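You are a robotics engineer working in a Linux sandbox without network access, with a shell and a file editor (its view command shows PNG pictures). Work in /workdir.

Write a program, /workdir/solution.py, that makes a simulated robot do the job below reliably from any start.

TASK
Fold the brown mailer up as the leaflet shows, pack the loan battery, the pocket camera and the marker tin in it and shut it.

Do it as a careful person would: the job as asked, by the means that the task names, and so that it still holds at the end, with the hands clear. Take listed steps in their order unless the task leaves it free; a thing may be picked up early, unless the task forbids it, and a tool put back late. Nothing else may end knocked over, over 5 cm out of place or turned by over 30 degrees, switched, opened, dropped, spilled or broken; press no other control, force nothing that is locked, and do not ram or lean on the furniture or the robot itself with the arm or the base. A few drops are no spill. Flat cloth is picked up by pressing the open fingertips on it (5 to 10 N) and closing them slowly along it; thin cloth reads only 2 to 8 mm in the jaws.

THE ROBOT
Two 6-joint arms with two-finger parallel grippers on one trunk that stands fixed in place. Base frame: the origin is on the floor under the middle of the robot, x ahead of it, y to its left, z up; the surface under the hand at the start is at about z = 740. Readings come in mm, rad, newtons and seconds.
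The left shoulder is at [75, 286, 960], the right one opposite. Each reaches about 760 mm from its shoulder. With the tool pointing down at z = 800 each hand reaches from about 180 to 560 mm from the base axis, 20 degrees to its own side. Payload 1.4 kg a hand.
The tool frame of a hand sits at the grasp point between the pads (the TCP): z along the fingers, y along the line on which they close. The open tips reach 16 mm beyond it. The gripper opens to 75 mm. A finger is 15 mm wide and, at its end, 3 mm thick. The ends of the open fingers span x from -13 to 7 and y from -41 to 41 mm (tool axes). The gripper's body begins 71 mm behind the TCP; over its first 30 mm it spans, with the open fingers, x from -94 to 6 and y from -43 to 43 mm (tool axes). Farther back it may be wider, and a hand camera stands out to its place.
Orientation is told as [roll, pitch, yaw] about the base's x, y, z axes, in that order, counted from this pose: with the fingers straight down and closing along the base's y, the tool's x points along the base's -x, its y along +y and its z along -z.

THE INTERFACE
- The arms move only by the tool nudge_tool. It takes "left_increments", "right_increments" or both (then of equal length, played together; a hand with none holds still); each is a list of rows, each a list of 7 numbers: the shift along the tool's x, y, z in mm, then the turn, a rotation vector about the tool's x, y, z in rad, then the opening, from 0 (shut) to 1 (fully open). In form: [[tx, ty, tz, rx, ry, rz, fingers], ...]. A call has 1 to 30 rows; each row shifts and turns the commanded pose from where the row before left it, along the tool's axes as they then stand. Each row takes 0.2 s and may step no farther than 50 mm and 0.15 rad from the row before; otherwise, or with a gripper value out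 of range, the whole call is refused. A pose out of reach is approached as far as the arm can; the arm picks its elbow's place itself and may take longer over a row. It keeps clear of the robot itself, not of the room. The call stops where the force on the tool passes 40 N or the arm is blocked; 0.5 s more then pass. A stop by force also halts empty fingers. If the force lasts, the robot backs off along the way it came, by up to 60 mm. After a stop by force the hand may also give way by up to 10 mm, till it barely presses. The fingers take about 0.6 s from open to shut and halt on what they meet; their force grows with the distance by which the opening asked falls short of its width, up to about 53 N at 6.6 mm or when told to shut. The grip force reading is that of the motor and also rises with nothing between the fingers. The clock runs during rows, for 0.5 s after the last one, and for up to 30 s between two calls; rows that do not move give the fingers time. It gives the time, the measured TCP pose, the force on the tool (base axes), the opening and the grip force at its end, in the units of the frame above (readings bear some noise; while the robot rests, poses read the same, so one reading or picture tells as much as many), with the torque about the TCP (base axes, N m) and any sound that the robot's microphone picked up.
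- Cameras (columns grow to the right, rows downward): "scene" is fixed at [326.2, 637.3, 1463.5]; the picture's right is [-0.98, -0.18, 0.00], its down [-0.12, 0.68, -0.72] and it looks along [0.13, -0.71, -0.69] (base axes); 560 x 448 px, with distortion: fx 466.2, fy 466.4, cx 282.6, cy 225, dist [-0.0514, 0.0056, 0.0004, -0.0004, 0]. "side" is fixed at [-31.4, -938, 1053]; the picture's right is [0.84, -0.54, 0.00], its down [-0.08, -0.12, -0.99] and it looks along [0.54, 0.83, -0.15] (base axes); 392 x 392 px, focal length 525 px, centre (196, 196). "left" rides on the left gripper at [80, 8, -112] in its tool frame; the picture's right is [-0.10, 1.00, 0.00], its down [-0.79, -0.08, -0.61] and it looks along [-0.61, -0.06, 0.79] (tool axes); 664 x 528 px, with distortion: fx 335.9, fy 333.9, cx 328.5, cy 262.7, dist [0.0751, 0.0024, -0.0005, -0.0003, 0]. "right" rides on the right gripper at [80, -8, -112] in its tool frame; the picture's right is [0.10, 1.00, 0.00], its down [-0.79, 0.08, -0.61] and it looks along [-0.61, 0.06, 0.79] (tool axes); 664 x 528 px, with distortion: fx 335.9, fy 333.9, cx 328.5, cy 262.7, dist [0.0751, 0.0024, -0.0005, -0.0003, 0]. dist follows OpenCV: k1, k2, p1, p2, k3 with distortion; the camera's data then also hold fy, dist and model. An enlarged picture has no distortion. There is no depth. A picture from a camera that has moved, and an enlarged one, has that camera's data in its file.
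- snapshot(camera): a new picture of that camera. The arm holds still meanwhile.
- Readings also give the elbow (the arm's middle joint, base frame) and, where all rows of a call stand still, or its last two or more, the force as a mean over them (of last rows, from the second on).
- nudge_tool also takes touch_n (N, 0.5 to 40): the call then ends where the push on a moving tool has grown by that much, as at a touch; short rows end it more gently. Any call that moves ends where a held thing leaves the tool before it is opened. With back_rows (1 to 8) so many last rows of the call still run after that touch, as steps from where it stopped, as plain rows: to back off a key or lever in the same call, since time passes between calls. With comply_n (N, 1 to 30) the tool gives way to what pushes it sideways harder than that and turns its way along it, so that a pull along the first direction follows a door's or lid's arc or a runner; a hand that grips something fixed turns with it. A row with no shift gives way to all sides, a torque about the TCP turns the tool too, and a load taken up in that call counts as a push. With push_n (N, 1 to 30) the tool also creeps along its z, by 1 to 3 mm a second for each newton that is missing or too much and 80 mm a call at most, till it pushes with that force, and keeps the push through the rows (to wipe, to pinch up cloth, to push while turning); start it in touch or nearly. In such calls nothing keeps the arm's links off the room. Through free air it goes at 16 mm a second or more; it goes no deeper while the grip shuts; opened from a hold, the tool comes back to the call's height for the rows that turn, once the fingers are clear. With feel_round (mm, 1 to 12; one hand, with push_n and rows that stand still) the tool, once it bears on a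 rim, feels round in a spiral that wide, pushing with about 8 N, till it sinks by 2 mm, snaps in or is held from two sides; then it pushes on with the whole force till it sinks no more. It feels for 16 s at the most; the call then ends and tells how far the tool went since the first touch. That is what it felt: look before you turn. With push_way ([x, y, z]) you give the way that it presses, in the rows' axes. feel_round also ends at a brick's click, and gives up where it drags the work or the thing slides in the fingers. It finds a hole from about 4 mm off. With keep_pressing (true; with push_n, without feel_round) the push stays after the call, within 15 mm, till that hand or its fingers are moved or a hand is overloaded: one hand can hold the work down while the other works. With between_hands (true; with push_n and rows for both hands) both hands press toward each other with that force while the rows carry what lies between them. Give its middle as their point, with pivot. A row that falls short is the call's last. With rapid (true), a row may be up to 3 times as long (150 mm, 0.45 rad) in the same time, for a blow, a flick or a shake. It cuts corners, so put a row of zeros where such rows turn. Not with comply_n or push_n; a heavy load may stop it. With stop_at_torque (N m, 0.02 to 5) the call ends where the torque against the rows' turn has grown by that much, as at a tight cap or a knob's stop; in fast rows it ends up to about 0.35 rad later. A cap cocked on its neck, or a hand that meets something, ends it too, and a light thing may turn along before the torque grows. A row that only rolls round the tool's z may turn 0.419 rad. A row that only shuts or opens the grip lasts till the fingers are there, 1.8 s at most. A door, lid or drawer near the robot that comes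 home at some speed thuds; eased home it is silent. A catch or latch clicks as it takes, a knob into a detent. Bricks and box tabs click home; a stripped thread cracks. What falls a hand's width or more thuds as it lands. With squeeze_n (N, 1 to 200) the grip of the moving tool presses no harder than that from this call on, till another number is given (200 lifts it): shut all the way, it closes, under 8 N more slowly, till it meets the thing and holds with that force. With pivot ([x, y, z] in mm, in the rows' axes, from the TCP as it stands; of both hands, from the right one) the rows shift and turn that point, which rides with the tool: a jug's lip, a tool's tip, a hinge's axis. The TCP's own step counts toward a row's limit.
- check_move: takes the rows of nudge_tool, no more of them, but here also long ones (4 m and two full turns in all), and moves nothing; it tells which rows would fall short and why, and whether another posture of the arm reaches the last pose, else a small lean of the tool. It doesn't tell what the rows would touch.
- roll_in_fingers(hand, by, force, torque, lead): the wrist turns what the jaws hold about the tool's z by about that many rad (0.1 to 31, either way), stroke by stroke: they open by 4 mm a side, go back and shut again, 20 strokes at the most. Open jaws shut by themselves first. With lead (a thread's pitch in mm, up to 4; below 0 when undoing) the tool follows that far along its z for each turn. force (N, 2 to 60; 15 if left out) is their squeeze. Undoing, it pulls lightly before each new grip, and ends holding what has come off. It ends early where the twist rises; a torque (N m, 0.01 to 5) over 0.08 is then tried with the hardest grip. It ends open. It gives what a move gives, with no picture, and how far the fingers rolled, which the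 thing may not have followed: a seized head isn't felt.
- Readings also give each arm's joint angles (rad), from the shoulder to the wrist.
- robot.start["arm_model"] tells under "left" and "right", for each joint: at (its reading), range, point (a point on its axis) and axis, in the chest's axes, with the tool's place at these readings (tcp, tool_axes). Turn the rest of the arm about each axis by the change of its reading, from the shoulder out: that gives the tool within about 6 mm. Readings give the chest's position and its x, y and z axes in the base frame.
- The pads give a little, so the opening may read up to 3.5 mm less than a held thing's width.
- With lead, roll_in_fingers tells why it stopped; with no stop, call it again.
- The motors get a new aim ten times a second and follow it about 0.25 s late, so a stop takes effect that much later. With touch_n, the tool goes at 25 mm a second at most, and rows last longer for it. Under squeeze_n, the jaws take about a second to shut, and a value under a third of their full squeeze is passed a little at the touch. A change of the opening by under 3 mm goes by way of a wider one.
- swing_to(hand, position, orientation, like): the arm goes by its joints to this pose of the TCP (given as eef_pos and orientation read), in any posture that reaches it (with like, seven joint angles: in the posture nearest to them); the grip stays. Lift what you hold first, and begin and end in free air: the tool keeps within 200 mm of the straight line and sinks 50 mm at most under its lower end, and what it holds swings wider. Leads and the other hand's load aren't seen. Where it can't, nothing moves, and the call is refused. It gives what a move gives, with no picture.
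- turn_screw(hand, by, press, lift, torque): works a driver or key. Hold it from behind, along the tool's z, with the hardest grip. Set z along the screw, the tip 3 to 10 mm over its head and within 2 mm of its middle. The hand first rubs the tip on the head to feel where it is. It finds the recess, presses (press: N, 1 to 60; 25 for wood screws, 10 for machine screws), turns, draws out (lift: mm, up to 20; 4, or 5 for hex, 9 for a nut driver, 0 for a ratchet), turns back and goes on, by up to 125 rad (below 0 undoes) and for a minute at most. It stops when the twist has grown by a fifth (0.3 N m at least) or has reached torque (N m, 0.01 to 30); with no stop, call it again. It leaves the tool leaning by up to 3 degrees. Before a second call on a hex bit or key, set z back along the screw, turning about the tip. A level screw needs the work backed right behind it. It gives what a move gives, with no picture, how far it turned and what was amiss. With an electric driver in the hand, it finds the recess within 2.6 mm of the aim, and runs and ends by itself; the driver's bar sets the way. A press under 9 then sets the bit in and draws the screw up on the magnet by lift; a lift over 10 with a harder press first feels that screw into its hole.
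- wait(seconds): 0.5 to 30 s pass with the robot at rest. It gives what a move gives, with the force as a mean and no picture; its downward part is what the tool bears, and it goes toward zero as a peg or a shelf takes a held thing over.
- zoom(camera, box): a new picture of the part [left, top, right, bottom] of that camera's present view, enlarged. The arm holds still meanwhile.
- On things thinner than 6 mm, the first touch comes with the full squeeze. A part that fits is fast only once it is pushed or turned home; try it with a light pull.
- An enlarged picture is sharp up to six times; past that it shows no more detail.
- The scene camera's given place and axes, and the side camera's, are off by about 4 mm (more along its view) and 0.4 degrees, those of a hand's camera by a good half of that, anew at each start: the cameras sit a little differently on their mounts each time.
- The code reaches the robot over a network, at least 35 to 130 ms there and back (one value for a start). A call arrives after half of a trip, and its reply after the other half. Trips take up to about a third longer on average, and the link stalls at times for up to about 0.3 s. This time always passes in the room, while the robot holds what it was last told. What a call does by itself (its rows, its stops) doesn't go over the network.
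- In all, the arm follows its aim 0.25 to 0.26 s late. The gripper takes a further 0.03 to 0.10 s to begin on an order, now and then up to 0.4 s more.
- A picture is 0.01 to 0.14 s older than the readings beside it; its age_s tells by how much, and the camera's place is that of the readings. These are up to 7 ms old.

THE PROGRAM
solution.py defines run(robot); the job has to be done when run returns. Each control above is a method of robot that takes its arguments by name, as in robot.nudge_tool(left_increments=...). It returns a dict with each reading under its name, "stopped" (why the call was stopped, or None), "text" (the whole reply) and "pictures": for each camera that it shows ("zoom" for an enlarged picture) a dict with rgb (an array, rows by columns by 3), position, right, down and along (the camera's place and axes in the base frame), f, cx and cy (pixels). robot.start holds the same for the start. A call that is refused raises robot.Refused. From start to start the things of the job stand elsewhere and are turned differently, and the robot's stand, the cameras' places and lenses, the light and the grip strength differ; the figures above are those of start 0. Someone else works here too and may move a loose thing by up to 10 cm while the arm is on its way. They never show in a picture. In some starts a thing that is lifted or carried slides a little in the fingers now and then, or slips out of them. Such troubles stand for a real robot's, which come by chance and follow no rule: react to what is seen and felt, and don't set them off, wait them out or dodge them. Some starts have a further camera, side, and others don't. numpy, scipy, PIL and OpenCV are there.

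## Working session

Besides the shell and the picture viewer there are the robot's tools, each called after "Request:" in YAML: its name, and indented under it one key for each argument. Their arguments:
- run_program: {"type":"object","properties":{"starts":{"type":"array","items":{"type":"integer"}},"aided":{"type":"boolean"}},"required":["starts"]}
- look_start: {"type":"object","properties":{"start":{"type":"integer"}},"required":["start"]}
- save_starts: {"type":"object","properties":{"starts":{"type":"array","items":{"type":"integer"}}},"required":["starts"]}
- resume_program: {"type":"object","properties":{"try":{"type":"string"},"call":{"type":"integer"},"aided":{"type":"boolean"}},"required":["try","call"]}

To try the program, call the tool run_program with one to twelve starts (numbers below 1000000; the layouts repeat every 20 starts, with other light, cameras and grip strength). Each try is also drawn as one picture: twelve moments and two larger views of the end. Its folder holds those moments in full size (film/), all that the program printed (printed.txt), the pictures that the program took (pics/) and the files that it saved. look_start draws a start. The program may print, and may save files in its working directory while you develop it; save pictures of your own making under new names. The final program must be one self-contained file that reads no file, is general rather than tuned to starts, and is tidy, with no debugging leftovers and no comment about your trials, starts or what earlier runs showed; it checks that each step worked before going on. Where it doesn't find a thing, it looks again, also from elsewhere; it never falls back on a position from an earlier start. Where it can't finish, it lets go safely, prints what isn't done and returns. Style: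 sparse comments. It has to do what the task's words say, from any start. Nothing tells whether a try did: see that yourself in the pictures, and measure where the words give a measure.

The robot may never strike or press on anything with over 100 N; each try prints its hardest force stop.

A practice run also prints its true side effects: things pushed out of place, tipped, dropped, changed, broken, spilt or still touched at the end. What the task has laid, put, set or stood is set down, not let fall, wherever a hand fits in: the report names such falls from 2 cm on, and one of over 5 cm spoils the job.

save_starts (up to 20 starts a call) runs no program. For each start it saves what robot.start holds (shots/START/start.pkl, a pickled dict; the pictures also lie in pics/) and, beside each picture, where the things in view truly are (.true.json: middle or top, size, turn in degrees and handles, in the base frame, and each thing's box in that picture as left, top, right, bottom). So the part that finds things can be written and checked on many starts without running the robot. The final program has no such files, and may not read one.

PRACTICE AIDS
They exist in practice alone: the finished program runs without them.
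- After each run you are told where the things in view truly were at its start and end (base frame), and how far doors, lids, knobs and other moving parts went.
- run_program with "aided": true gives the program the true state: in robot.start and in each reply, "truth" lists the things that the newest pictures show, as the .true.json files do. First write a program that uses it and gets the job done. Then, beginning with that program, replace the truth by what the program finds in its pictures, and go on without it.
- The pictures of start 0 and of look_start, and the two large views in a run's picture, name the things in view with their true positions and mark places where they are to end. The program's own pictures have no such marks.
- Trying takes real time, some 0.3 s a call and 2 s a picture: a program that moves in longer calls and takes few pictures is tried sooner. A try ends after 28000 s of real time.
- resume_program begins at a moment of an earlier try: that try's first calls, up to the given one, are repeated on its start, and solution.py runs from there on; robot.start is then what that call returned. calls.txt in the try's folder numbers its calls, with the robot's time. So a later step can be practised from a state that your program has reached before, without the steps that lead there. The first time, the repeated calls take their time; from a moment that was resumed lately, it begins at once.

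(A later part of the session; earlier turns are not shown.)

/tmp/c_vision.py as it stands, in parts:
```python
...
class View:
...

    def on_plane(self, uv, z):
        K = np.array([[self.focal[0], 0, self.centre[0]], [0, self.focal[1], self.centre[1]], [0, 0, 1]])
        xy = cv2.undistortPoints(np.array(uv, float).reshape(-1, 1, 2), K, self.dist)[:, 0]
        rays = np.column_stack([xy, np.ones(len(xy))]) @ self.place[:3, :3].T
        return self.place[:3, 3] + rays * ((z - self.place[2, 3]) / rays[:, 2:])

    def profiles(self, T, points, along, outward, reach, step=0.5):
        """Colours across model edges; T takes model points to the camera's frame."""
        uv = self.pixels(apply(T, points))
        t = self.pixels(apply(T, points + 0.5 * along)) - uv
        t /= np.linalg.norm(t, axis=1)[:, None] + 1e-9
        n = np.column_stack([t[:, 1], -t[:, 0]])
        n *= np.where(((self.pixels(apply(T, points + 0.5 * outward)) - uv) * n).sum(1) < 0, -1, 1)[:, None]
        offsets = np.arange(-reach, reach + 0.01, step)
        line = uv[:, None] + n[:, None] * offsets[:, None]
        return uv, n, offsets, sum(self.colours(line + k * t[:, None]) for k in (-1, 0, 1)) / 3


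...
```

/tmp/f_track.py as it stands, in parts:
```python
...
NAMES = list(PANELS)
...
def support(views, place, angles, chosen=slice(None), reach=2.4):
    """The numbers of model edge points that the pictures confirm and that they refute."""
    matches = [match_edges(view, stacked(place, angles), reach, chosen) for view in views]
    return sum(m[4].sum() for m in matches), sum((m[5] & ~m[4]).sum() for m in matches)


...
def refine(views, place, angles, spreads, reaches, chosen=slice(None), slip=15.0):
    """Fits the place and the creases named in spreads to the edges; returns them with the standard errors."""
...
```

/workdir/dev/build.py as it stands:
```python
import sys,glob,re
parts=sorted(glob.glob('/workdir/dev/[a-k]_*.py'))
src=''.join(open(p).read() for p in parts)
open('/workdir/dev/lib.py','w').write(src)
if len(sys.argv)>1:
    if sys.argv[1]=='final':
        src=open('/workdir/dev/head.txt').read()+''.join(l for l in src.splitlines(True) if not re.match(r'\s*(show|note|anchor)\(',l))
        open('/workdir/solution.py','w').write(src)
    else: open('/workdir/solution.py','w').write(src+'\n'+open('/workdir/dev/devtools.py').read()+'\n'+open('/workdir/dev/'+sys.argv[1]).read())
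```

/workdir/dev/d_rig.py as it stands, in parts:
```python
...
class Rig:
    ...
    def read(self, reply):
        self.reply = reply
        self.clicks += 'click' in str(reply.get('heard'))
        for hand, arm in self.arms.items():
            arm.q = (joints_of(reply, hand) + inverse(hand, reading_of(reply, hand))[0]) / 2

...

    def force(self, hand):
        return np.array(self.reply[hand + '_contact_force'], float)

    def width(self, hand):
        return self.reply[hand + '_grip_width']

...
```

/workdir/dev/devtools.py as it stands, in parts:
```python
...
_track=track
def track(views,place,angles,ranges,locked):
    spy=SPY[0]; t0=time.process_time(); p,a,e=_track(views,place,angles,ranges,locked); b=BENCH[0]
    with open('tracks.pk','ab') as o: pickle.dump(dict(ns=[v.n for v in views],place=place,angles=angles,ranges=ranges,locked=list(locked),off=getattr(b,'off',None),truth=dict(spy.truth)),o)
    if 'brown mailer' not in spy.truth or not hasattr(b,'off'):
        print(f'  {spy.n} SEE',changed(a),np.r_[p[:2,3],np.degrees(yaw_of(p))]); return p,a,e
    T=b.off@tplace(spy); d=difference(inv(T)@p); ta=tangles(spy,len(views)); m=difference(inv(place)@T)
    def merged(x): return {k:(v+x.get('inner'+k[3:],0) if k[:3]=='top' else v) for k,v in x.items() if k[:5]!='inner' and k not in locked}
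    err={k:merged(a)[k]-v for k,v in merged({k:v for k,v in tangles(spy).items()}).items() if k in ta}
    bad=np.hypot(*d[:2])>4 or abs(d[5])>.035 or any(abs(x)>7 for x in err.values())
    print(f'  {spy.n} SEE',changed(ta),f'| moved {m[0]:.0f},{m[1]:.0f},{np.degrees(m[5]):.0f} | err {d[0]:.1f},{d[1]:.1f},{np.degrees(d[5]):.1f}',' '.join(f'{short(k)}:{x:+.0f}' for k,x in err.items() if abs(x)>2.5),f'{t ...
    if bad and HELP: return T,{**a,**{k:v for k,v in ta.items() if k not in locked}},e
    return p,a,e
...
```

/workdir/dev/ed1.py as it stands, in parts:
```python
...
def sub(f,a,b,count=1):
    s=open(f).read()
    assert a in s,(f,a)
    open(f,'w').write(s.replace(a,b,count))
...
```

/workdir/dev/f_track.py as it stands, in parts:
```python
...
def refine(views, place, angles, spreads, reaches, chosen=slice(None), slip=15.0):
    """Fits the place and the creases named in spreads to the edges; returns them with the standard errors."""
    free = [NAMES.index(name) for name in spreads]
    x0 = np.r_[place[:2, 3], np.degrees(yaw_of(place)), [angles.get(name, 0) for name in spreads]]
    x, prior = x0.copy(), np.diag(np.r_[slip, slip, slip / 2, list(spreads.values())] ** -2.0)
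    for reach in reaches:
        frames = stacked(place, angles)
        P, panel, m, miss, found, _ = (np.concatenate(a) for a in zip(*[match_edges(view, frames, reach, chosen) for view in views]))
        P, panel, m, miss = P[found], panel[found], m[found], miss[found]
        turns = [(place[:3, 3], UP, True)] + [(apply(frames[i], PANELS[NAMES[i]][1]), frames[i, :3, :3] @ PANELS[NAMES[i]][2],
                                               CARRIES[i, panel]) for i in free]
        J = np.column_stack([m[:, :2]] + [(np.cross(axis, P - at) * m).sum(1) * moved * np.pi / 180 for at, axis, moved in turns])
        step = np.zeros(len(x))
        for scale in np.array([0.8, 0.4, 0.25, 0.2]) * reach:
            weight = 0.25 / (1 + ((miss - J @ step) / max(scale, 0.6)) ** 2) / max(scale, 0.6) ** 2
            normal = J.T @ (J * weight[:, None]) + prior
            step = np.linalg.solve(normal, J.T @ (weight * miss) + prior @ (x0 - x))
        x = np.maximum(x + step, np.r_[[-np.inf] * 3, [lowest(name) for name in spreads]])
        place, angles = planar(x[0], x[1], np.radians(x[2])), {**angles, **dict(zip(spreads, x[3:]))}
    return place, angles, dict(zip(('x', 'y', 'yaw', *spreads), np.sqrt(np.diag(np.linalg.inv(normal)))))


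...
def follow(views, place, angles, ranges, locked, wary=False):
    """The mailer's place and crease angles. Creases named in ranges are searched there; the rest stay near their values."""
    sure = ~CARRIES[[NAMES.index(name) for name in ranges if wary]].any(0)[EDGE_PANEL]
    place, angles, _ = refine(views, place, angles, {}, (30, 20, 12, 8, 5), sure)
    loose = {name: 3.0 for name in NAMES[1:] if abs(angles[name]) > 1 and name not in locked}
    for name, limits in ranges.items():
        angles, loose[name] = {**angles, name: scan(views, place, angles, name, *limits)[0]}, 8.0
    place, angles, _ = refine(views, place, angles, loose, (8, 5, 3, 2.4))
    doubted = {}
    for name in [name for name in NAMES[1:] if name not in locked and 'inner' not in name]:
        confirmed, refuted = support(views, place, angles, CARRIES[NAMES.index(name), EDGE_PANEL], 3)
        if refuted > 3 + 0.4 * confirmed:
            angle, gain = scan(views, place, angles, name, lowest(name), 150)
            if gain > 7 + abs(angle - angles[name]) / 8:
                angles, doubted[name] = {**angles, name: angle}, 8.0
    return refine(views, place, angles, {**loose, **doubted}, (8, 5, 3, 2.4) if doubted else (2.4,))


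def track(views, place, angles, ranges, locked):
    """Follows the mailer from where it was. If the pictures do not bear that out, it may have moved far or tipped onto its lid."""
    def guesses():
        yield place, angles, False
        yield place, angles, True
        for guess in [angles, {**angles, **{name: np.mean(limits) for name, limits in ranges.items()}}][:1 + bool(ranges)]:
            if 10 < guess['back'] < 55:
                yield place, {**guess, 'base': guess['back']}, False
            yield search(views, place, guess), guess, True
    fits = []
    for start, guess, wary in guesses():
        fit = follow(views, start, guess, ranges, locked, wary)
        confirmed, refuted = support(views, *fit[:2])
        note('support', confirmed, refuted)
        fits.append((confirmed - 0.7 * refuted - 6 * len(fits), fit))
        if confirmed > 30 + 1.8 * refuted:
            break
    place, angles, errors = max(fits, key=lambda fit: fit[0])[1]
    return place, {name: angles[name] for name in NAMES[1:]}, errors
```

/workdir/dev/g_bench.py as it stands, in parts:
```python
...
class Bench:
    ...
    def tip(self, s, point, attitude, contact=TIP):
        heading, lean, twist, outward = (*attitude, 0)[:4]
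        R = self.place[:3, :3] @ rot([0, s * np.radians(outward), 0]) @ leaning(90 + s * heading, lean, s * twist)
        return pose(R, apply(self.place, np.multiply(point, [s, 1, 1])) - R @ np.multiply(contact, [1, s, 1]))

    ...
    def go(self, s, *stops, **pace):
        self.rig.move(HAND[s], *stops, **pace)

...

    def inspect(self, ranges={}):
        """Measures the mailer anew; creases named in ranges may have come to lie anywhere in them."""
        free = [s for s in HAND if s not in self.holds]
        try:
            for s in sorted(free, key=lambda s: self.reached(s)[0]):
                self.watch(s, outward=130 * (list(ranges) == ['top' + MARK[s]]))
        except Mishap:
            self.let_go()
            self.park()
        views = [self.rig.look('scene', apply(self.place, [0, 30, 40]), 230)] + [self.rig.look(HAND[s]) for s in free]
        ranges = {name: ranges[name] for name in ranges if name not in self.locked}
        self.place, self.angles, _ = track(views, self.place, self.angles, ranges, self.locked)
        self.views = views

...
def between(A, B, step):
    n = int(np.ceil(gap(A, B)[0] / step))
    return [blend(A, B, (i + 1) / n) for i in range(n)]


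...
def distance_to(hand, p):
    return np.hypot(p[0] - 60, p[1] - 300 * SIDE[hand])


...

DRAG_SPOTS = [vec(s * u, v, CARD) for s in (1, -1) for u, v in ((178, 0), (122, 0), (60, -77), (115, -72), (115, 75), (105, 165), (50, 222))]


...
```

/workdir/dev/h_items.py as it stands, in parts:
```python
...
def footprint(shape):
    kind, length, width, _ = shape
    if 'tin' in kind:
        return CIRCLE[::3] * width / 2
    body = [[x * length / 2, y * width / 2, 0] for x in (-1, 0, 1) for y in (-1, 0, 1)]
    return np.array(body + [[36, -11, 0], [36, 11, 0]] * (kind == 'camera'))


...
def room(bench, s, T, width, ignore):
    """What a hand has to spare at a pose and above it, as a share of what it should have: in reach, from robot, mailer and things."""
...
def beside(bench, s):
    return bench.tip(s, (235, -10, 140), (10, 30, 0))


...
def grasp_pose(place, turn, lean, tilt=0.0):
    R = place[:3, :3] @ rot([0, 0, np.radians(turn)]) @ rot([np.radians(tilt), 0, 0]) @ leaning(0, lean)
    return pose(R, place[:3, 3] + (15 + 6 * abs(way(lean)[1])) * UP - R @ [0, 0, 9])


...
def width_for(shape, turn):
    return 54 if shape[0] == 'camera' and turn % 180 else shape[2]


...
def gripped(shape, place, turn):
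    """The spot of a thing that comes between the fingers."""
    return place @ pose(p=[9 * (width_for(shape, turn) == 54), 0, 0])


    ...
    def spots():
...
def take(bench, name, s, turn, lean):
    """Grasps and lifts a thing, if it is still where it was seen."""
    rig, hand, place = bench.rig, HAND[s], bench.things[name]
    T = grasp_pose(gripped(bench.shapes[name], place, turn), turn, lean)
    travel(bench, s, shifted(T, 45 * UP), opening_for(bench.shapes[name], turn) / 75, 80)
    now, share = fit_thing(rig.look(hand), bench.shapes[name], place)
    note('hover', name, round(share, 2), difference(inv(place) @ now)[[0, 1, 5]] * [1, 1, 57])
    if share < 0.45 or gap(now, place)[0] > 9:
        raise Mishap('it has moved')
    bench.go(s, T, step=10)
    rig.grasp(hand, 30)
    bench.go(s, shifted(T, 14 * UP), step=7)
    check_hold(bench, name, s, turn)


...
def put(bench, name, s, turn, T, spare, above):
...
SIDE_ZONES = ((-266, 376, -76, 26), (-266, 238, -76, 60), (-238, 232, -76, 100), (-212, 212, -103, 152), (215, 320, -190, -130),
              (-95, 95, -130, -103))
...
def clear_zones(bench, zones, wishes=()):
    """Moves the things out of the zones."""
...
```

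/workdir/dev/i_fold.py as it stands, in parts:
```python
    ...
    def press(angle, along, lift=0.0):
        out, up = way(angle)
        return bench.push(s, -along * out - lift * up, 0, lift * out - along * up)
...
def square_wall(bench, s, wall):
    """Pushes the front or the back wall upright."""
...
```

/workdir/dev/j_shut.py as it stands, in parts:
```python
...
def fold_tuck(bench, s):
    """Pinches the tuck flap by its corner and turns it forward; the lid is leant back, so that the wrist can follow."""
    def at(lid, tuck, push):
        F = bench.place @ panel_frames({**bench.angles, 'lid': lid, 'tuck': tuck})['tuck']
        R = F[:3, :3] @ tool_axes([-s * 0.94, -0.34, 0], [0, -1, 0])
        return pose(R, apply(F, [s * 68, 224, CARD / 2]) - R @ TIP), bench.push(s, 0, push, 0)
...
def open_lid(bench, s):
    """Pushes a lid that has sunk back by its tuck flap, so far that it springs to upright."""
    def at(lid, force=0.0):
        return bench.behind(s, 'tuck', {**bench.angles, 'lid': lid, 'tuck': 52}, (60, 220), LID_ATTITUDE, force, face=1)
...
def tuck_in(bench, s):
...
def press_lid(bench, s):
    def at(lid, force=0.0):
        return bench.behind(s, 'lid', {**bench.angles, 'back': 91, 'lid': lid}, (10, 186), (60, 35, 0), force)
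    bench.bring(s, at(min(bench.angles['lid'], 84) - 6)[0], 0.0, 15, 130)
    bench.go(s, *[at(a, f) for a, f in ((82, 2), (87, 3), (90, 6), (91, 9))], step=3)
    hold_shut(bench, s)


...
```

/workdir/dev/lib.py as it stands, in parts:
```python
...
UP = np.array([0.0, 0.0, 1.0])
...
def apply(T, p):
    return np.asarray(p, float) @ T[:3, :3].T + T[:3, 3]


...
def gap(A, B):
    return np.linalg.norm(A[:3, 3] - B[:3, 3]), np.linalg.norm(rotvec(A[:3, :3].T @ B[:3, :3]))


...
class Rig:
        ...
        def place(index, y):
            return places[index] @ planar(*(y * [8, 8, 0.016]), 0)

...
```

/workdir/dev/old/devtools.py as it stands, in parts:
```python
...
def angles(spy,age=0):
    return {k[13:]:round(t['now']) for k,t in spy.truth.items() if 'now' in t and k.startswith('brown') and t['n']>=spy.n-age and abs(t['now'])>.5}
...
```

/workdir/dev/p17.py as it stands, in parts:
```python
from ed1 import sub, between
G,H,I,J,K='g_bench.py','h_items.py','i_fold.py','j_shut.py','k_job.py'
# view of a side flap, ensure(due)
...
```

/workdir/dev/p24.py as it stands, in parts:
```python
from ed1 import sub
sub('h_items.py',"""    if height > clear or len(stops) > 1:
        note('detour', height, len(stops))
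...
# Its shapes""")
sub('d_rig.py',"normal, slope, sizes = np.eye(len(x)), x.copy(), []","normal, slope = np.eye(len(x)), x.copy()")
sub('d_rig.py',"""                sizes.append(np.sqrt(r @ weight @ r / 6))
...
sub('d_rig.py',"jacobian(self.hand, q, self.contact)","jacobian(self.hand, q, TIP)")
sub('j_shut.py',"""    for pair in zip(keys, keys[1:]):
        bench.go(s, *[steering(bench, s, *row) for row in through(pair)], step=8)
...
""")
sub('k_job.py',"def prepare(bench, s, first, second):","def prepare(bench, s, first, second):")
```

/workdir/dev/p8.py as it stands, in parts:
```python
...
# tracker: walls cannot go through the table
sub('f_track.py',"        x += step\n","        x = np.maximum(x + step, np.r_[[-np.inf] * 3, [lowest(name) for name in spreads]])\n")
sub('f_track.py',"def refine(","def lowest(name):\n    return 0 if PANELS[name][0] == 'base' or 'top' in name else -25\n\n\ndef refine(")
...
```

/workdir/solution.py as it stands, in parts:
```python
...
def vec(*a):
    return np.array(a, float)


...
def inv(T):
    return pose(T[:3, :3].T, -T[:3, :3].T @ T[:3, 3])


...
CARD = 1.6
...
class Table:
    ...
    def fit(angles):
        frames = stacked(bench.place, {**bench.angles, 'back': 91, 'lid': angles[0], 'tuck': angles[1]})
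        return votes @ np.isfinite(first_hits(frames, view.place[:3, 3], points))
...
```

```bash
cd /workdir/dev; cat > p25.py <<'EOF'
from ed1 import sub, between
between('c_vision.py',"    def on_plane(self","    def profiles(","")
between('d_rig.py',"    def force(self, hand):","    def width(self","")
sub('f_track.py',"returns them with the standard errors.","returns the place and the angles.")
sub('f_track.py',"    return place, angles, dict(zip(('x', 'y', 'yaw', *spreads), np.sqrt(np.diag(np.linalg.inv(normal)))))","    return place, angles")
sub('f_track.py',"place, angles, _ = refine(views, place, angles, {}","place, angles = refine(views, place, angles, {}")
sub('f_track.py',"place, angles, _ = refine(views, place, angles, loose","place, angles = refine(views, place, angles, loose")
sub('f_track.py',"support(views, *fit[:2])","support(views, *fit)")
sub('f_track.py',"place, angles, errors = max(fits","place, angles = max(fits")
sub('f_track.py',"for name in NAMES[1:]}, errors","for name in NAMES[1:]}")
sub('g_bench.py',"self.place, self.angles, _ = track(","self.place, self.angles = track(")
sub('g_bench.py',"def inspect(self, ranges={}):","def inspect(self, ranges=()):")
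sub('devtools.py',"p,a,e=_track(","p,a=_track(")
s=open('devtools.py').read().replace("return p,a,e","return p,a").replace("if k not in locked}},e","if k not in locked}}"); open('devtools.py','w').write(s)
sub('g_bench.py',"""DRAG_SPOTS = [vec(s * u, v, CARD) for s in (1, -1) for u, v in""","""DRAG_SPOTS = [vec(s * u, v, CARD) for s in (1, -1)
              for u, v in""")
EOF
python3 p25.py; python3 build.py final; python3 lint.py; awk 'length>135{print NR": "$0}' ../solution.py
```

```text
UNUSED global run
2369 lines; longest 162 [1314, 1338, 1464, 1544, 1556, 1578, 1581, 1660, 1755, 1785, 2175, 2178, 2332]
1314:     others = [apply(place, footprint(bench.shapes[name]) + z * UP) for name, place in bench.things.items() if name != ignore for z in (12, bench.shapes[name][3])]
1338:     height, *stops = max(((clear, T), (clear, beside(bench, s), T), (clear + 70, T), (clear + 70, beside(bench, s), T), (clear + 150, T)), key=rank)
1359:                     rank = min(spare, 1) - 0.1 * aside - abs(lean - 28) / 100 - across / 200 - 0.5 * (name == 'camera' and turn % 180 > 0)
1464:         put(bench, name, s, turn, grasp_pose(gripped(bench.shapes[name], place, turn), turn, lean, tilt), *((2.2, 62) if into_box else (7, 35)))
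1488:         _, labels, stats, _ = cv2.connectedComponentsWithStats(cv2.morphologyEx(np.uint8(mat), cv2.MORPH_OPEN, np.ones((7, 7), np.uint8)))
1544:         points = spots[:, None] + np.einsum('nij,kj->nki', Rotation.from_euler('z', yaws[:, None]).as_matrix(), footprint(bench.shapes[name]))
1556:         if room(bench, s, grasp_pose(gripped(bench.shapes[name], place, turn), turn, lean), width_for(bench.shapes[name], turn) + 14, name) > 0.3:
1578:         free = min(1, (bench.table.spare(track[-1]) - 20) / 20, (cdist(track, others).min() - 62) / 15, (cdist(track, raised_card(bench)).min() - 50) / 20)
1581:         gain = bool(grasps(bench, name, shifted(place, pull * along), False)) + (distance_to(hand, place[:3, 3]) - distance_to(hand, track[-1])) / 250
1660:     bench.go(s, *[(at(a, r), press(a, f, 0.3)) for a, r, f in ((5, 107, force), (15, 105, force), (22, 103, 2.6), (30, 99, 2.3), (40, 93, 2))],
1671:     bench.ensure('lift a side flap', lambda a: rolled(a, s) > 12, act, {'top' + MARK[s]: (0, 50)}, 12, due=rolled(bench.angles, s) < 20)
1755:     bench.go(s, *[bench.behind(s, panel, {**bench.angles, panel: angle}, spot, attitude, force) for angle, *attitude in through(keys)], step=step)
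1785:         return bench.tip(s, apply(lid, [87.4 + radius * out, 150, CARD / 2 + radius * up]), (90 - angle, 66 if goal > 0 else 52, 0), (-2, 0, 15.6))
1956:         bench.ensure(f'square the {wall} wall', lambda a: a[wall] > 85, lambda: square_wall(bench, -s, wall), {wall: (65, 105)}, 2, False)
2081:     """Slides the fingers over the fold of the tuck flap and closes them on it; one drives the lid on while the other bends the flap."""
2174:             bench.ensure('open the lid again', lambda a: a['lid'] < 17, lambda: open_lid(bench, s), {'lid': (-15, 60), 'tuck': (0, 70)})
2175:             bench.ensure('fold the tuck flap', lambda a: a['tuck'] > 35, lambda: fold_tuck(bench, s), {'lid': (-20, 25), 'tuck': (0, 70)}, due=True)
2178:             bench.ensure('tuck the flap in', lambda a: a['lid'] > 68, lambda: tuck_in(bench, s), {'lid': (0, 95), 'tuck': (30, 110)}, 1, False)
2179:         bench.ensure('press the lid shut', lambda a: a['lid'] < 68 or lid_gap(bench) < 3.5, lambda: press_lid(bench, s), {'lid': (40, 95)})
2332:     clear_zones(bench, [(second if gap(bench.place, second)[0] > 20 else bench.place, s, SIDE_ZONES), (bench.place, s, ((-215, 215, -115, 115),))])
```

```bash
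cd /workdir/dev; cat > p26.py <<'EOF'
from ed1 import sub
sub('h_items.py',"""footprint(bench.shapes[name]) + z * UP) for name, place in""","""footprint(bench.shapes[name]) + z * UP)
              for name, place in""")
sub('h_items.py',"""    height, *stops = max(((clear, T), (clear, beside(bench, s), T), (clear + 70, T), (clear + 70, beside(bench, s), T), (clear + 150, T)), key=rank)
""","""    side = beside(bench, s)
    height, *stops = max(((clear, T), (clear, side, T), (clear + 70, T), (clear + 70, side, T), (clear + 150, T)), key=rank)
""")
sub('h_items.py',""" - across / 200 - 0.5 * (name == 'camera' and turn % 180 > 0)
""",""" - across / 200
                    rank -= 0.5 * (name == 'camera' and turn % 180 > 0)
""")
sub('h_items.py',"""        put(bench, name, s, turn, grasp_pose(gripped(bench.shapes[name], place, turn), turn, lean, tilt), *((2.2, 62) if into_box else (7, 35)))
""","""        spare, above = (2.2, 62) if into_box else (7, 35)
        put(bench, name, s, turn, grasp_pose(gripped(bench.shapes[name], place, turn), turn, lean, tilt), spare, above)
""")
sub('h_items.py',"""        _, labels, stats, _ = cv2.connectedComponentsWithStats(cv2.morphologyEx(np.uint8(mat), cv2.MORPH_OPEN, np.ones((7, 7), np.uint8)))
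""","""        mat = cv2.morphologyEx(np.uint8(mat), cv2.MORPH_OPEN, np.ones((7, 7), np.uint8))
        _, labels, stats, _ = cv2.connectedComponentsWithStats(mat)
""")
sub('h_items.py',"""        points = spots[:, None] + np.einsum('nij,kj->nki', Rotation.from_euler('z', yaws[:, None]).as_matrix(), footprint(bench.shapes[name]))
""","""        turns = Rotation.from_euler('z', yaws[:, None]).as_matrix()
        points = spots[:, None] + np.einsum('nij,kj->nki', turns, footprint(bench.shapes[name]))
""")
sub('h_items.py',"""        if room(bench, s, grasp_pose(gripped(bench.shapes[name], place, turn), turn, lean), width_for(bench.shapes[name], turn) + 14, name) > 0.3:
""","""        T = grasp_pose(gripped(bench.shapes[name], place, turn), turn, lean)
        if room(bench, s, T, width_for(bench.shapes[name], turn) + 14, name) > 0.3:
""")
sub('h_items.py',"""(cdist(track, others).min() - 62) / 15, (cdist""","""(cdist(track, others).min() - 62) / 15,
                   (cdist""")
sub('h_items.py',"""False)) + (distance_to(hand, place[:3, 3]) - distance_to(hand, track[-1])) / 250
""","""False))
        gain += (distance_to(hand, place[:3, 3]) - distance_to(hand, track[-1])) / 250
""")
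sub('i_fold.py',"""    bench.go(s, *[(at(a, r), press(a, f, 0.3)) for a, r, f in ((5, 107, force), (15, 105, force), (22, 103, 2.6), (30, 99, 2.3), (40, 93, 2))],
             step=4)
""","""    keys = (5, 107, force), (15, 105, force), (22, 103, 2.6), (30, 99, 2.3), (40, 93, 2)
    bench.go(s, *[(at(a, r), press(a, f, 0.3)) for a, r, f in keys], step=4)
""")
sub('i_fold.py',"""(0, 50)}, 12, due=""","""(0, 50)}, 12,
                 due=""")
sub('i_fold.py',"""spot, attitude, force) for angle, *attitude in""","""spot, attitude, force)
                  for angle, *attitude in""")
sub('i_fold.py',"""        return bench.tip(s, apply(lid, [87.4 + radius * out, 150, CARD / 2 + radius * up]), (90""","""        point = apply(lid, [87.4 + radius * out, 150, CARD / 2 + radius * up])
        return bench.tip(s, point, (90""")
sub('i_fold.py',"""square_wall(bench, -s, wall), {wall""","""square_wall(bench, -s, wall),
                     {wall""")
sub('j_shut.py',"""open_lid(bench, s), {'lid'""","""open_lid(bench, s),
                         {'lid'""")
sub('j_shut.py',"""fold_tuck(bench, s), {'lid'""","""fold_tuck(bench, s),
                         {'lid'""")
sub('j_shut.py',"""tuck_in(bench, s), {'lid'""","""tuck_in(bench, s),
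                         {'lid'""")
sub('j_shut.py',"""press_lid(bench, s), {'lid'""","""press_lid(bench, s),
                     {'lid'""")
sub('k_job.py',"""    clear_zones(bench, [(second if gap(bench.place, second)[0] > 20 else bench.place, s, SIDE_ZONES), (bench.place""","""    place = second if gap(bench.place, second)[0] > 20 else bench.place
    clear_zones(bench, [(place, s, SIDE_ZONES), (bench.place""")
EOF
python3 p26.py; python3 build.py final; python3 lint.py; grep -n "in ranges\|ranges\[" g_bench.py
```

```text
UNUSED global run
2387 lines; longest 136 []
125:        """Measures the mailer anew; creases named in ranges may have come to lie anywhere in them."""
134:        ranges = {name: ranges[name] for name in ranges if name not in self.locked}
```

Request:
run_program:
  starts: [102,106,111,112,113,115,117,118,119,100,105,109]

```text
start 102: the program ran to its end; ended at 1046 s after 522 calls; force stops 0; side effects: none; picture: runs/078_start102/film.png
truly, at the start (base frame, mm): brown mailer middle [498.0, -50.0, 741.0], turned -63.0 degrees; loan battery middle [514.0, 283.0, 753.0], turned -126.0 degrees; brown mailer inside top [501.0, -49.0, 742.0], turned -63.0 degrees; pocket camera middle [618.0, -209.0, 756.0], turned -141.0 degrees; marker tin middle [427.0, -236.0, 752.0], turned -57.0 degrees; brown mailer left inner wall middle [416.0, 108.0, 741.0], turned to -0.0 degrees (shut 90.0, open 0.0); brown mailer left front ear middle [378.0, 18.0, 741.0], turned to -0.0 degrees (shut 90.0, open 0.0); brown mailer left wall top middle [429.0, 83.0, 741.0], turned to -0.0 degrees (shut 90.0, open 0.0); brown mailer left outer wall middle [442.0, 58.0, 741.0], turned to -0.0 degrees (shut 90.0, open 0.0); brown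 mailer left back ear middle [512.0, 87.0, 741.0], turned to 0.0 degrees (shut 90.0, open 0.0); brown mailer front wall middle [430.0, -85.0, 741.0], turned to -0.0 degrees (shut 90.0, open 0.0); brown mailer left lid wing middle [586.0, 115.0, 741.0], turned to 0.0 degrees (shut 90.0, open 0.0); brown mailer right front ear middle [484.0, -188.0, 741.0], turned to -0.0 degrees (shut 90.0, open 0.0); brown mailer back wall middle [566.0, -15.0, 741.0], turned to 0.0 degrees (shut 90.0, open 0.0); brown mailer right outer wall middle [554.0, -159.0, 741.0], turned to -0.0 degrees (shut 90.0, open 0.0); brown mailer lid middle [634.0, 20.0, 741.0], turned to -0.0 degrees (shut 90.0, open 0.0)
truly, at the end (base frame, mm): brown mailer middle [415.0, 8.0, 741.0], turned -90.0 degrees; loan battery middle [413.0, 61.0, 755.0], turned -178.0 degrees; brown mailer inside top [419.0, 8.0, 742.0], turned -90.0 degrees; pocket camera middle [419.0, -42.0, 756.0], turned -89.0 degrees; marker tin middle [424.0, 9.0, 754.0], turned -61.0 degrees; brown mailer left wall top middle [414.0, 102.0, 793.0], turned to 90.7 degrees (shut 90.0, open 0.0); brown mailer left front ear middle [383.0, 102.0, 767.0], turned to 89.4 degrees (shut 90.0, open 0.0); marker block middle [514.0, -395.0, 752.0], turned 96.0 degrees; marker block middle [459.0, -495.0, 752.0], turned 82.0 degrees; brown mailer left outer wall middle [414.0, 104.0, 767.0], turned to 89.5 degrees (shut 90.0, open 0.0); new filter middle [514.0, 425.0, 747.0], turned -90.0 degrees; brown mailer left inner wall middle [414.0, 99.0, 768.0], turned to 88.5 degrees (shut 90.0, open 0.0); brown mailer left lid wing middle [414.0, 95.0, 772.0], turned to 92.4 degrees (shut 90.0, open 0.0); brown mailer right wall top middle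 [415.0, -86.0, 793.0], turned to 92.2 degrees (shut 90.0, open 0.0); brown mailer right front ear middle [384.0, -86.0, 767.0], turned to 89.4 degrees (shut 90.0, open 0.0); brown mailer left back ear middle [443.0, 102.0, 765.0], turned to 89.4 degrees (shut 90.0, open 0.0)
truly, parts that move: brown mailer left inner wall turns from 90 (shut) to 0 (open) degrees: -0 at the start, -0 to 107.2 on the way, 88.5 at the end; brown mailer left front ear turns from 90 (shut) to 0 (open) degrees: -0 at the start, -13.6 to 148.1 on the way, 89.4 at the end; brown mailer left wall top turns from 90 (shut) to 0 (open) degrees: -0 at the start, -0.1 to 100.8 on the way, 90.7 at the end; brown mailer left outer wall turns from 90 (shut) to 0 (open) degrees: -0 at the start, -0.9 to 90.5 on the way, 89.5 at the end; brown mailer left back ear turns from 90 (shut) to 0 (open) degrees: 0 at the start, -14.1 to 143.7 on the way, 89.4 at the end; brown mailer front wall turns from 90 (shut) to 0 (open) degrees: -0 at the start, -0 to 147.5 on the way, 84.5 at the end; brown mailer left lid wing turns from 90 (shut) to 0 (open) degrees: 0 at the start, -13.7 to 172 on the way, 92.4 at the end; brown mailer right front ear turns from 90 (shut) to 0 (open) degrees: -0 at the start, -13.6 to 147.8 on the way, 89.4 at the end
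While trying to pack the tin: it has moved
The mailer is folded, packed and shut.

start 106: the program ran to its end; ended at 150 s after 89 calls; force stops 0; side effects: none; picture: runs/078_start106/film.png
truly, at the start (base frame, mm): brown mailer middle [473.0, -163.0, 741.0], turned -63.0 degrees; loan battery middle [568.0, 258.0, 753.0], turned -11.0 degrees; brown mailer inside top [476.0, -161.0, 742.0], turned -63.0 degrees; pocket camera middle [699.0, -172.0, 755.0], turned 112.0 degrees; marker tin middle [624.0, -271.0, 752.0], turned -46.0 degrees; brown mailer front wall middle [405.0, -198.0, 741.0], turned to 0.0 degrees (shut 90.0, open 0.0); brown mailer left front ear middle [352.0, -95.0, 741.0], turned to -0.0 degrees (shut 90.0, open 0.0); brown mailer left inner wall middle [391.0, -5.0, 741.0], turned to -0.0 degrees (shut 90.0, open 0.0); brown mailer left wall top middle [403.0, -30.0, 741.0], turned to -0.0 degrees (shut 90.0, open 0.0); brown mailer right front ear middle [459.0, -300.0, 741.0], turned to 0.0 degrees (shut 90.0, open 0.0); brown mailer left outer wall middle [416.0, -55.0, 741.0], turned to -0.0 degrees (shut 90.0, open 0.0); brown mailer left back ear middle [486.0, -26.0, 741.0], turned to -0.0 degrees (shut 90.0, open 0.0); brown mailer right outer wall middle [529.0, -271.0, 741.0], turned to 0.0 degrees (shut 90.0, open 0.0); brown mailer back wall middle [541.0, -127.0, 741.0], turned to -0.0 degrees (shut 90.0, open 0.0); brown mailer right wall top middle [542.0, -296.0, 741.0], turned to -0.0 degrees (shut 90.0, open 0.0); brown mailer right inner wall middle [555.0, -321.0, 741.0], turned to -0.0 degrees (shut 90.0, open 0.0)
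truly, at the end (base frame, mm): brown mailer middle [473.0, -163.0, 741.0], turned -63.0 degrees; loan battery middle [568.0, 258.0, 753.0], turned -11.0 degrees; brown mailer inside top [476.0, -161.0, 742.0], turned -63.0 degrees; pocket camera middle [699.0, -172.0, 755.0], turned 112.0 degrees; marker tin middle [624.0, -271.0, 752.0], turned -46.0 degrees; new filter middle [464.0, 375.0, 747.0], turned -90.0 degrees; brown mailer right front ear middle [459.0, -300.0, 741.0], turned to 0.0 degrees (shut 90.0, open 0.0); brown mailer front wall middle [405.0, -198.0, 741.0], turned to 0.0 degrees (shut 90.0, open 0.0); marker block middle [464.0, -445.0, 752.0], turned 96.0 degrees; lens hood middle [494.0, 535.0, 864.0], turned -90.0 degrees; cracked filter middle [494.0, 535.0, 861.0], turned -90.0 degrees; imager lens middle [494.0, 535.0, 832.0], turned -90.0 degrees; marker block middle [409.0, -545.0, 752.0], turned 82.0 degrees; lamp ring middle [494.0, 535.0, 803.0], turned -90.0 degrees; brown mailer left front ear middle [352.0, -95.0, 741.0], turned to -0.0 degrees (shut 90.0, open 0.0); brown mailer right outer wall middle [529.0, -271.0, 741.0], turned to 0.0 degrees (shut 90.0, open 0.0)
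truly, parts that move: brown mailer front wall turns from 90 (shut) to 0 (open) degrees: 0 at the start, 0 to 0 on the way, 0 at the end; brown mailer left front ear turns from 90 (shut) to 0 (open) degrees: -0 at the start, -0 to -0 on the way, -0 at the end; brown mailer left inner wall turns from 90 (shut) to 0 (open) degrees: -0 at the start, -0 to -0 on the way, -0 at the end; brown mailer left wall top turns from 90 (shut) to 0 (open) degrees: -0 at the start, -0 to -0 on the way, -0 at the end; brown mailer right front ear turns from 90 (shut) to 0 (open) degrees: 0 at the start, 0 to 0 on the way, 0 at the end; brown mailer left outer wall turns from 90 (shut) to 0 (open) degrees: -0 at the start, -0 to -0 on the way, -0 at the end; brown mailer left back ear turns from 90 (shut) to 0 (open) degrees: -0 at the start, -0 to -0 on the way, -0 at the end; brown mailer right outer wall turns from 90 (shut) to 0 (open) degrees: 0 at the start, 0 to 0 on the way, 0 at the end
While trying to move the camera: it has moved
While trying to move the camera: it has moved
While trying to move the camera: it has moved
While trying to move the camera: it has moved
Stopped: could not make room for folding. Not done: lay the blank out; raise the back wall; make room at the sides; raise the front wall and fold the ears in; fold and lock the side walls; pack the battery, the camera and the tin; fold the wings; shut the lid.

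start 111: the program ran to its end; ended at 1119 s after 554 calls; force stops 0; side effects: none; picture: runs/078_start111/film.png
truly, at the start (base frame, mm): brown mailer middle [445.0, -79.0, 741.0], turned -94.0 degrees; loan battery middle [552.0, 138.0, 753.0], turned 61.0 degrees; brown mailer inside top [449.0, -79.0, 742.0], turned -94.0 degrees; pocket camera middle [449.0, -390.0, 754.0], turned -162.0 degrees; marker tin middle [593.0, -276.0, 752.0], turned -38.0 degrees; brown mailer left front ear middle [378.0, 42.0, 741.0], turned to -0.0 degrees (shut 90.0, open 0.0); brown mailer left wall top middle [455.0, 71.0, 741.0], turned to -0.0 degrees (shut 90.0, open 0.0); brown mailer left outer wall middle [453.0, 43.0, 741.0], turned to -0.0 degrees (shut 90.0, open 0.0); brown mailer left inner wall middle [457.0, 99.0, 741.0], turned to 0.0 degrees (shut 90.0, open 0.0); brown mailer front wall middle [368.0, -73.0, 741.0], turned to 0.0 degrees (shut 90.0, open 0.0); brown mailer left back ear middle [528.0, 31.0, 741.0], turned to 0.0 degrees (shut 90.0, open 0.0); brown mailer back wall middle [522.0, -84.0, 741.0], turned to -0.0 degrees (shut 90.0, open 0.0); marker block middle [409.0, -595.0, 752.0], turned 82.0 degrees; brown mailer right front ear middle [361.0, -189.0, 741.0], turned to -0.0 degrees (shut 90.0, open 0.0); new filter middle [464.0, 325.0, 747.0], turned -90.0 degrees; marker block middle [464.0, -495.0, 752.0], turned 96.0 degrees
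truly, at the end (base frame, mm): brown mailer middle [415.0, -27.0, 741.0], turned -89.0 degrees; loan battery middle [419.0, 31.0, 755.0], turned -2.0 degrees; brown mailer inside top [419.0, -27.0, 742.0], turned -89.0 degrees; pocket camera middle [424.0, -88.0, 756.0], turned -83.0 degrees; marker tin middle [423.0, -31.0, 754.0], turned -45.0 degrees; lens hood middle [494.0, 485.0, 864.0], turned -90.0 degrees; new filter middle [464.0, 325.0, 747.0], turned -90.0 degrees; imager lens middle [494.0, 485.0, 832.0], turned -90.0 degrees; brown mailer right wall top middle [417.0, -121.0, 793.0], turned to 89.2 degrees (shut 90.0, open 0.0); brown mailer right front ear middle [385.0, -121.0, 768.0], turned to 89.4 degrees (shut 90.0, open 0.0); lamp ring middle [494.0, 485.0, 803.0], turned -90.0 degrees; brown mailer right outer wall middle [417.0, -123.0, 767.0], turned to 89.5 degrees (shut 90.0, open 0.0); brown mailer right inner wall middle [417.0, -118.0, 768.0], turned to 90.0 degrees (shut 90.0, open 0.0); brown mailer right lid wing middle [416.0, -113.0, 772.0], turned to 94.2 degrees (shut 90.0, open 0.0); brown mailer right back ear middle [445.0, -121.0, 765.0], turned to 89.5 degrees (shut 90.0, open 0.0); marker block middle [464.0, -495.0, 752.0], turned 96.0 degrees
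truly, parts that move: brown mailer left front ear turns from 90 (shut) to 0 (open) degrees: -0 at the start, -17 to 150.1 on the way, 89.4 at the end; brown mailer left wall top turns from 90 (shut) to 0 (open) degrees: -0 at the start, -0.1 to 100.1 on the way, 90.2 at the end; brown mailer left outer wall turns from 90 (shut) to 0 (open) degrees: -0 at the start, -0.4 to 90.5 on the way, 89.5 at the end; brown mailer left inner wall turns from 90 (shut) to 0 (open) degrees: 0 at the start, -0.1 to 107.8 on the way, 89 at the end; brown mailer front wall turns from 90 (shut) to 0 (open) degrees: 0 at the start, 0 to 148.5 on the way, 83.7 at the end; brown mailer left back ear turns from 90 (shut) to 0 (open) degrees: 0 at the start, -14.5 to 143.7 on the way, 89.5 at the end; brown mailer back wall turns from 90 (shut) to 0 (open) degrees: -0 at the start, -0.6 to 92.1 on the way, 91.4 at the end; brown mailer right front ear turns from 90 (shut) to 0 (open) degrees: -0 at the start, -17 to 149.5 on the way, 89.4 at the end
While trying to move the battery: the arm does not get there
While trying to move the battery: the arm does not get there
While trying to move the battery: the arm does not get there
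While trying to straighten the wing: the fingers missed the card
The mailer is folded, packed and shut.

start 112: the program ran to its end; ended at 1145 s after 549 calls; force stops 1, the hardest at 40 N; side effects: none; picture: runs/078_start112/film.png
truly, at the start (base frame, mm): brown mailer middle [433.0, -34.0, 741.0], turned -125.0 degrees; loan battery middle [438.0, 325.0, 753.0], turned -45.0 degrees; brown mailer inside top [436.0, -36.0, 742.0], turned -125.0 degrees; pocket camera middle [564.0, -205.0, 756.0], turned -114.0 degrees; marker tin middle [681.0, -236.0, 752.0], turned 157.0 degrees; brown mailer right inner wall middle [332.0, -180.0, 741.0], turned to -0.0 degrees (shut 90.0, open 0.0); brown mailer right wall top middle [347.0, -157.0, 741.0], turned to -0.0 degrees (shut 90.0, open 0.0); brown mailer right outer wall middle [363.0, -134.0, 741.0], turned to 0.0 degrees (shut 90.0, open 0.0); brown mailer right back ear middle [429.0, -172.0, 741.0], turned to 0.0 degrees (shut 90.0, open 0.0); brown mailer front wall middle [369.0, 10.0, 741.0], turned to -0.0 degrees (shut 90.0, open 0.0); brown mailer right front ear middle [305.0, -86.0, 741.0], turned to 0.0 degrees (shut 90.0, open 0.0); brown mailer left front ear middle [436.0, 104.0, 741.0], turned to -0.0 degrees (shut 90.0, open 0.0); brown mailer right lid wing middle [499.0, -209.0, 741.0], turned to 0.0 degrees (shut 90.0, open 0.0); brown mailer left outer wall middle [502.0, 67.0, 741.0], turned to -0.0 degrees (shut 90.0, open 0.0); brown mailer back wall middle [496.0, -77.0, 741.0], turned to -0.0 degrees (shut 90.0, open 0.0); brown mailer left wall top middle [518.0, 90.0, 741.0], turned to -0.0 degrees (shut 90.0, open 0.0)
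truly, at the end (base frame, mm): brown mailer middle [422.0, 14.0, 741.0], turned -89.0 degrees; loan battery middle [422.0, 74.0, 755.0], turned 0.0 degrees; brown mailer inside top [426.0, 15.0, 742.0], turned -89.0 degrees; pocket camera middle [426.0, -45.0, 756.0], turned -85.0 degrees; marker tin middle [428.0, 14.0, 754.0], turned 148.0 degrees; marker block middle [464.0, -395.0, 752.0], turned 96.0 degrees; new filter middle [464.0, 425.0, 747.0], turned -90.0 degrees; marker block middle [409.0, -495.0, 752.0], turned 82.0 degrees; brown mailer left wall top middle [421.0, 108.0, 793.0], turned to 92.9 degrees (shut 90.0, open 0.0); brown mailer left front ear middle [389.0, 108.0, 767.0], turned to 89.4 degrees (shut 90.0, open 0.0); brown mailer left outer wall middle [421.0, 110.0, 767.0], turned to 89.5 degrees (shut 90.0, open 0.0); brown mailer left inner wall middle [421.0, 105.0, 767.0], turned to 86.3 degrees (shut 90.0, open 0.0); brown mailer left lid wing middle [421.0, 101.0, 772.0], turned to 93.5 degrees (shut 90.0, open 0.0); brown mailer left back ear middle [449.0, 109.0, 765.0], turned to 89.4 degrees (shut 90.0, open 0.0); brown mailer right wall top middle [424.0, -79.0, 793.0], turned to 89.2 degrees (shut 90.0, open 0.0); marker block middle [544.0, -395.0, 752.0], turned -174.0 degrees
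truly, parts that move: brown mailer right inner wall turns from 90 (shut) to 0 (open) degrees: -0 at the start, -0.1 to 106.3 on the way, 90 at the end; brown mailer right wall top turns from 90 (shut) to 0 (open) degrees: -0 at the start, -0.3 to 100.7 on the way, 89.2 at the end; brown mailer right outer wall turns from 90 (shut) to 0 (open) degrees: 0 at the start, -0.2 to 90.5 on the way, 89.5 at the end; brown mailer right back ear turns from 90 (shut) to 0 (open) degrees: 0 at the start, -13.4 to 148.9 on the way, 89.4 at the end; brown mailer front wall turns from 90 (shut) to 0 (open) degrees: -0 at the start, -0 to 147.4 on the way, 84.3 at the end; brown mailer right front ear turns from 90 (shut) to 0 (open) degrees: 0 at the start, -13.4 to 147.7 on the way, 89.4 at the end; brown mailer left front ear turns from 90 (shut) to 0 (open) degrees: -0 at the start, -13.4 to 143.6 on the way, 89.4 at the end; brown mailer right lid wing turns from 90 (shut) to 0 (open) degrees: 0 at the start, -1.4 to 172 on the way, 92.9 at the end
While trying to slide the mailer: stopped in row 10 (left hand): the force on the tool passed its limit at 40 N (the readings are from after the stop); the commanded pose is now the measured one
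While trying to pack the camera: it has moved
The mailer is folded, packed and shut.

start 113: the program ran to its end; ended at 953 s after 479 calls; force stops 0; side effects: pocket camera was let fall 4 cm into its place; picture: runs/078_start113/film.png
truly, at the start (base frame, mm): brown mailer middle [397.0, 64.0, 741.0], turned 137.0 degrees; loan battery middle [526.0, 234.0, 753.0], turned 5.0 degrees; brown mailer inside top [394.0, 61.0, 742.0], turned 137.0 degrees; pocket camera middle [456.0, -211.0, 754.0], turned 132.0 degrees; marker tin middle [528.0, -125.0, 752.0], turned 75.0 degrees; brown mailer right front ear middle [363.0, 198.0, 741.0], turned to -0.0 degrees (shut 90.0, open 0.0); brown mailer right outer wall middle [307.0, 147.0, 741.0], turned to -0.0 degrees (shut 90.0, open 0.0); brown mailer right wall top middle [286.0, 166.0, 741.0], turned to -0.0 degrees (shut 90.0, open 0.0); brown mailer right inner wall middle [266.0, 185.0, 741.0], turned to 0.0 degrees (shut 90.0, open 0.0); brown mailer front wall middle [449.0, 120.0, 741.0], turned to 0.0 degrees (shut 90.0, open 0.0); brown mailer right back ear middle [261.0, 87.0, 741.0], turned to 0.0 degrees (shut 90.0, open 0.0); marker block middle [309.0, -545.0, 752.0], turned 82.0 degrees; marker block middle [364.0, -445.0, 752.0], turned 96.0 degrees; new filter middle [364.0, 375.0, 747.0], turned -90.0 degrees; brown mailer back wall middle [344.0, 7.0, 741.0], turned to -0.0 degrees (shut 90.0, open 0.0); brown mailer right lid wing middle [214.0, 23.0, 741.0], turned to 0.0 degrees (shut 90.0, open 0.0)
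truly, at the end (base frame, mm): brown mailer middle [414.0, -10.0, 741.0], turned -89.0 degrees; loan battery middle [417.0, 41.0, 755.0], turned 2.0 degrees; brown mailer inside top [418.0, -9.0, 742.0], turned -89.0 degrees; pocket camera middle [326.0, -298.0, 767.0], turned 129.0 degrees; marker tin middle [630.0, -282.0, 752.0], turned 57.0 degrees; new filter middle [364.0, 375.0, 747.0], turned -90.0 degrees; marker block middle [364.0, -445.0, 752.0], turned 96.0 degrees; lens hood middle [394.0, 535.0, 864.0], turned -90.0 degrees; cracked filter middle [394.0, 535.0, 861.0], turned -90.0 degrees; imager lens middle [394.0, 535.0, 832.0], turned -90.0 degrees; lamp ring middle [394.0, 535.0, 803.0], turned -90.0 degrees; marker block middle [444.0, -445.0, 752.0], turned -174.0 degrees; marker block middle [309.0, -545.0, 752.0], turned 82.0 degrees; brown mailer right lid wing middle [469.0, -115.0, 844.0], turned to -2.2 degrees (shut 90.0, open 0.0); brown mailer right wall top middle [416.0, -103.0, 793.0], turned to 89.6 degrees (shut 90.0, open 0.0); brown mailer left lid wing middle [462.0, 98.0, 844.0], turned to 4.2 degrees (shut 90.0, open 0.0)
truly, parts that move: brown mailer right front ear turns from 90 (shut) to 0 (open) degrees: -0 at the start, -20.8 to 146 on the way, 89.4 at the end; brown mailer right outer wall turns from 90 (shut) to 0 (open) degrees: -0 at the start, -0 to 90.5 on the way, 89.4 at the end; brown mailer right wall top turns from 90 (shut) to 0 (open) degrees: -0 at the start, -0 to 100.6 on the way, 89.6 at the end; brown mailer right inner wall turns from 90 (shut) to 0 (open) degrees: 0 at the start, 0 to 102.3 on the way, 89.6 at the end; brown mailer front wall turns from 90 (shut) to 0 (open) degrees: 0 at the start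, 0 to 149.8 on the way, 88.7 at the end; brown mailer right back ear turns from 90 (shut) to 0 (open) degrees: 0 at the start, -13.5 to 142.8 on the way, 89.4 at the end; brown mailer back wall turns from 90 (shut) to 0 (open) degrees: -0 at the start, -0.5 to 92.1 on the way, 86.4 at the end; brown mailer right lid wing turns from 90 (shut) to 0 (open) degrees: 0 at the start, -13.7 to 37.6 on the way, -2.2 at the end
While trying to pack the camera: it is not in the fingers
Stopped: the camera was not found. Not done: pack the battery, the camera and the tin; fold the wings; shut the lid.

start 115: the program ran to its end; ended at 1216 s after 612 calls; force stops 0; side effects: kit camera was dropped, not set down; pocket camera was let fall 17 cm into its place; picture: runs/078_start115/film.png
truly, at the start (base frame, mm): brown mailer middle [336.0, 102.0, 741.0], turned 55.0 degrees; loan battery middle [405.0, 378.0, 753.0], turned 66.0 degrees; brown mailer inside top [333.0, 104.0, 742.0], turned 55.0 degrees; pocket camera middle [545.0, -171.0, 754.0], turned 86.0 degrees; marker tin middle [557.0, -96.0, 752.0], turned 100.0 degrees; marker block middle [309.0, -495.0, 752.0], turned 6.0 degrees; marker block middle [309.0, -395.0, 752.0], turned 82.0 degrees; marker block middle [309.0, -595.0, 752.0], turned -6.0 degrees; marker block middle [364.0, -295.0, 752.0], turned 96.0 degrees; brown mailer back wall middle [273.0, 147.0, 741.0], turned to -0.0 degrees (shut 90.0, open 0.0); marker block middle [444.0, -295.0, 752.0], turned -174.0 degrees; brown mailer lid middle [211.0, 191.0, 741.0], turned to -0.0 degrees (shut 90.0, open 0.0); brown mailer right back ear middle [341.0, 240.0, 741.0], turned to 0.0 degrees (shut 90.0, open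 0.0); brown mailer right lid wing middle [272.0, 278.0, 741.0], turned to 0.0 degrees (shut 90.0, open 0.0); brown mailer right outer wall middle [407.0, 201.0, 741.0], turned to -0.0 degrees (shut 90.0, open 0.0); brown mailer left back ear middle [208.0, 52.0, 741.0], turned to 0.0 degrees (shut 90.0, open 0.0)
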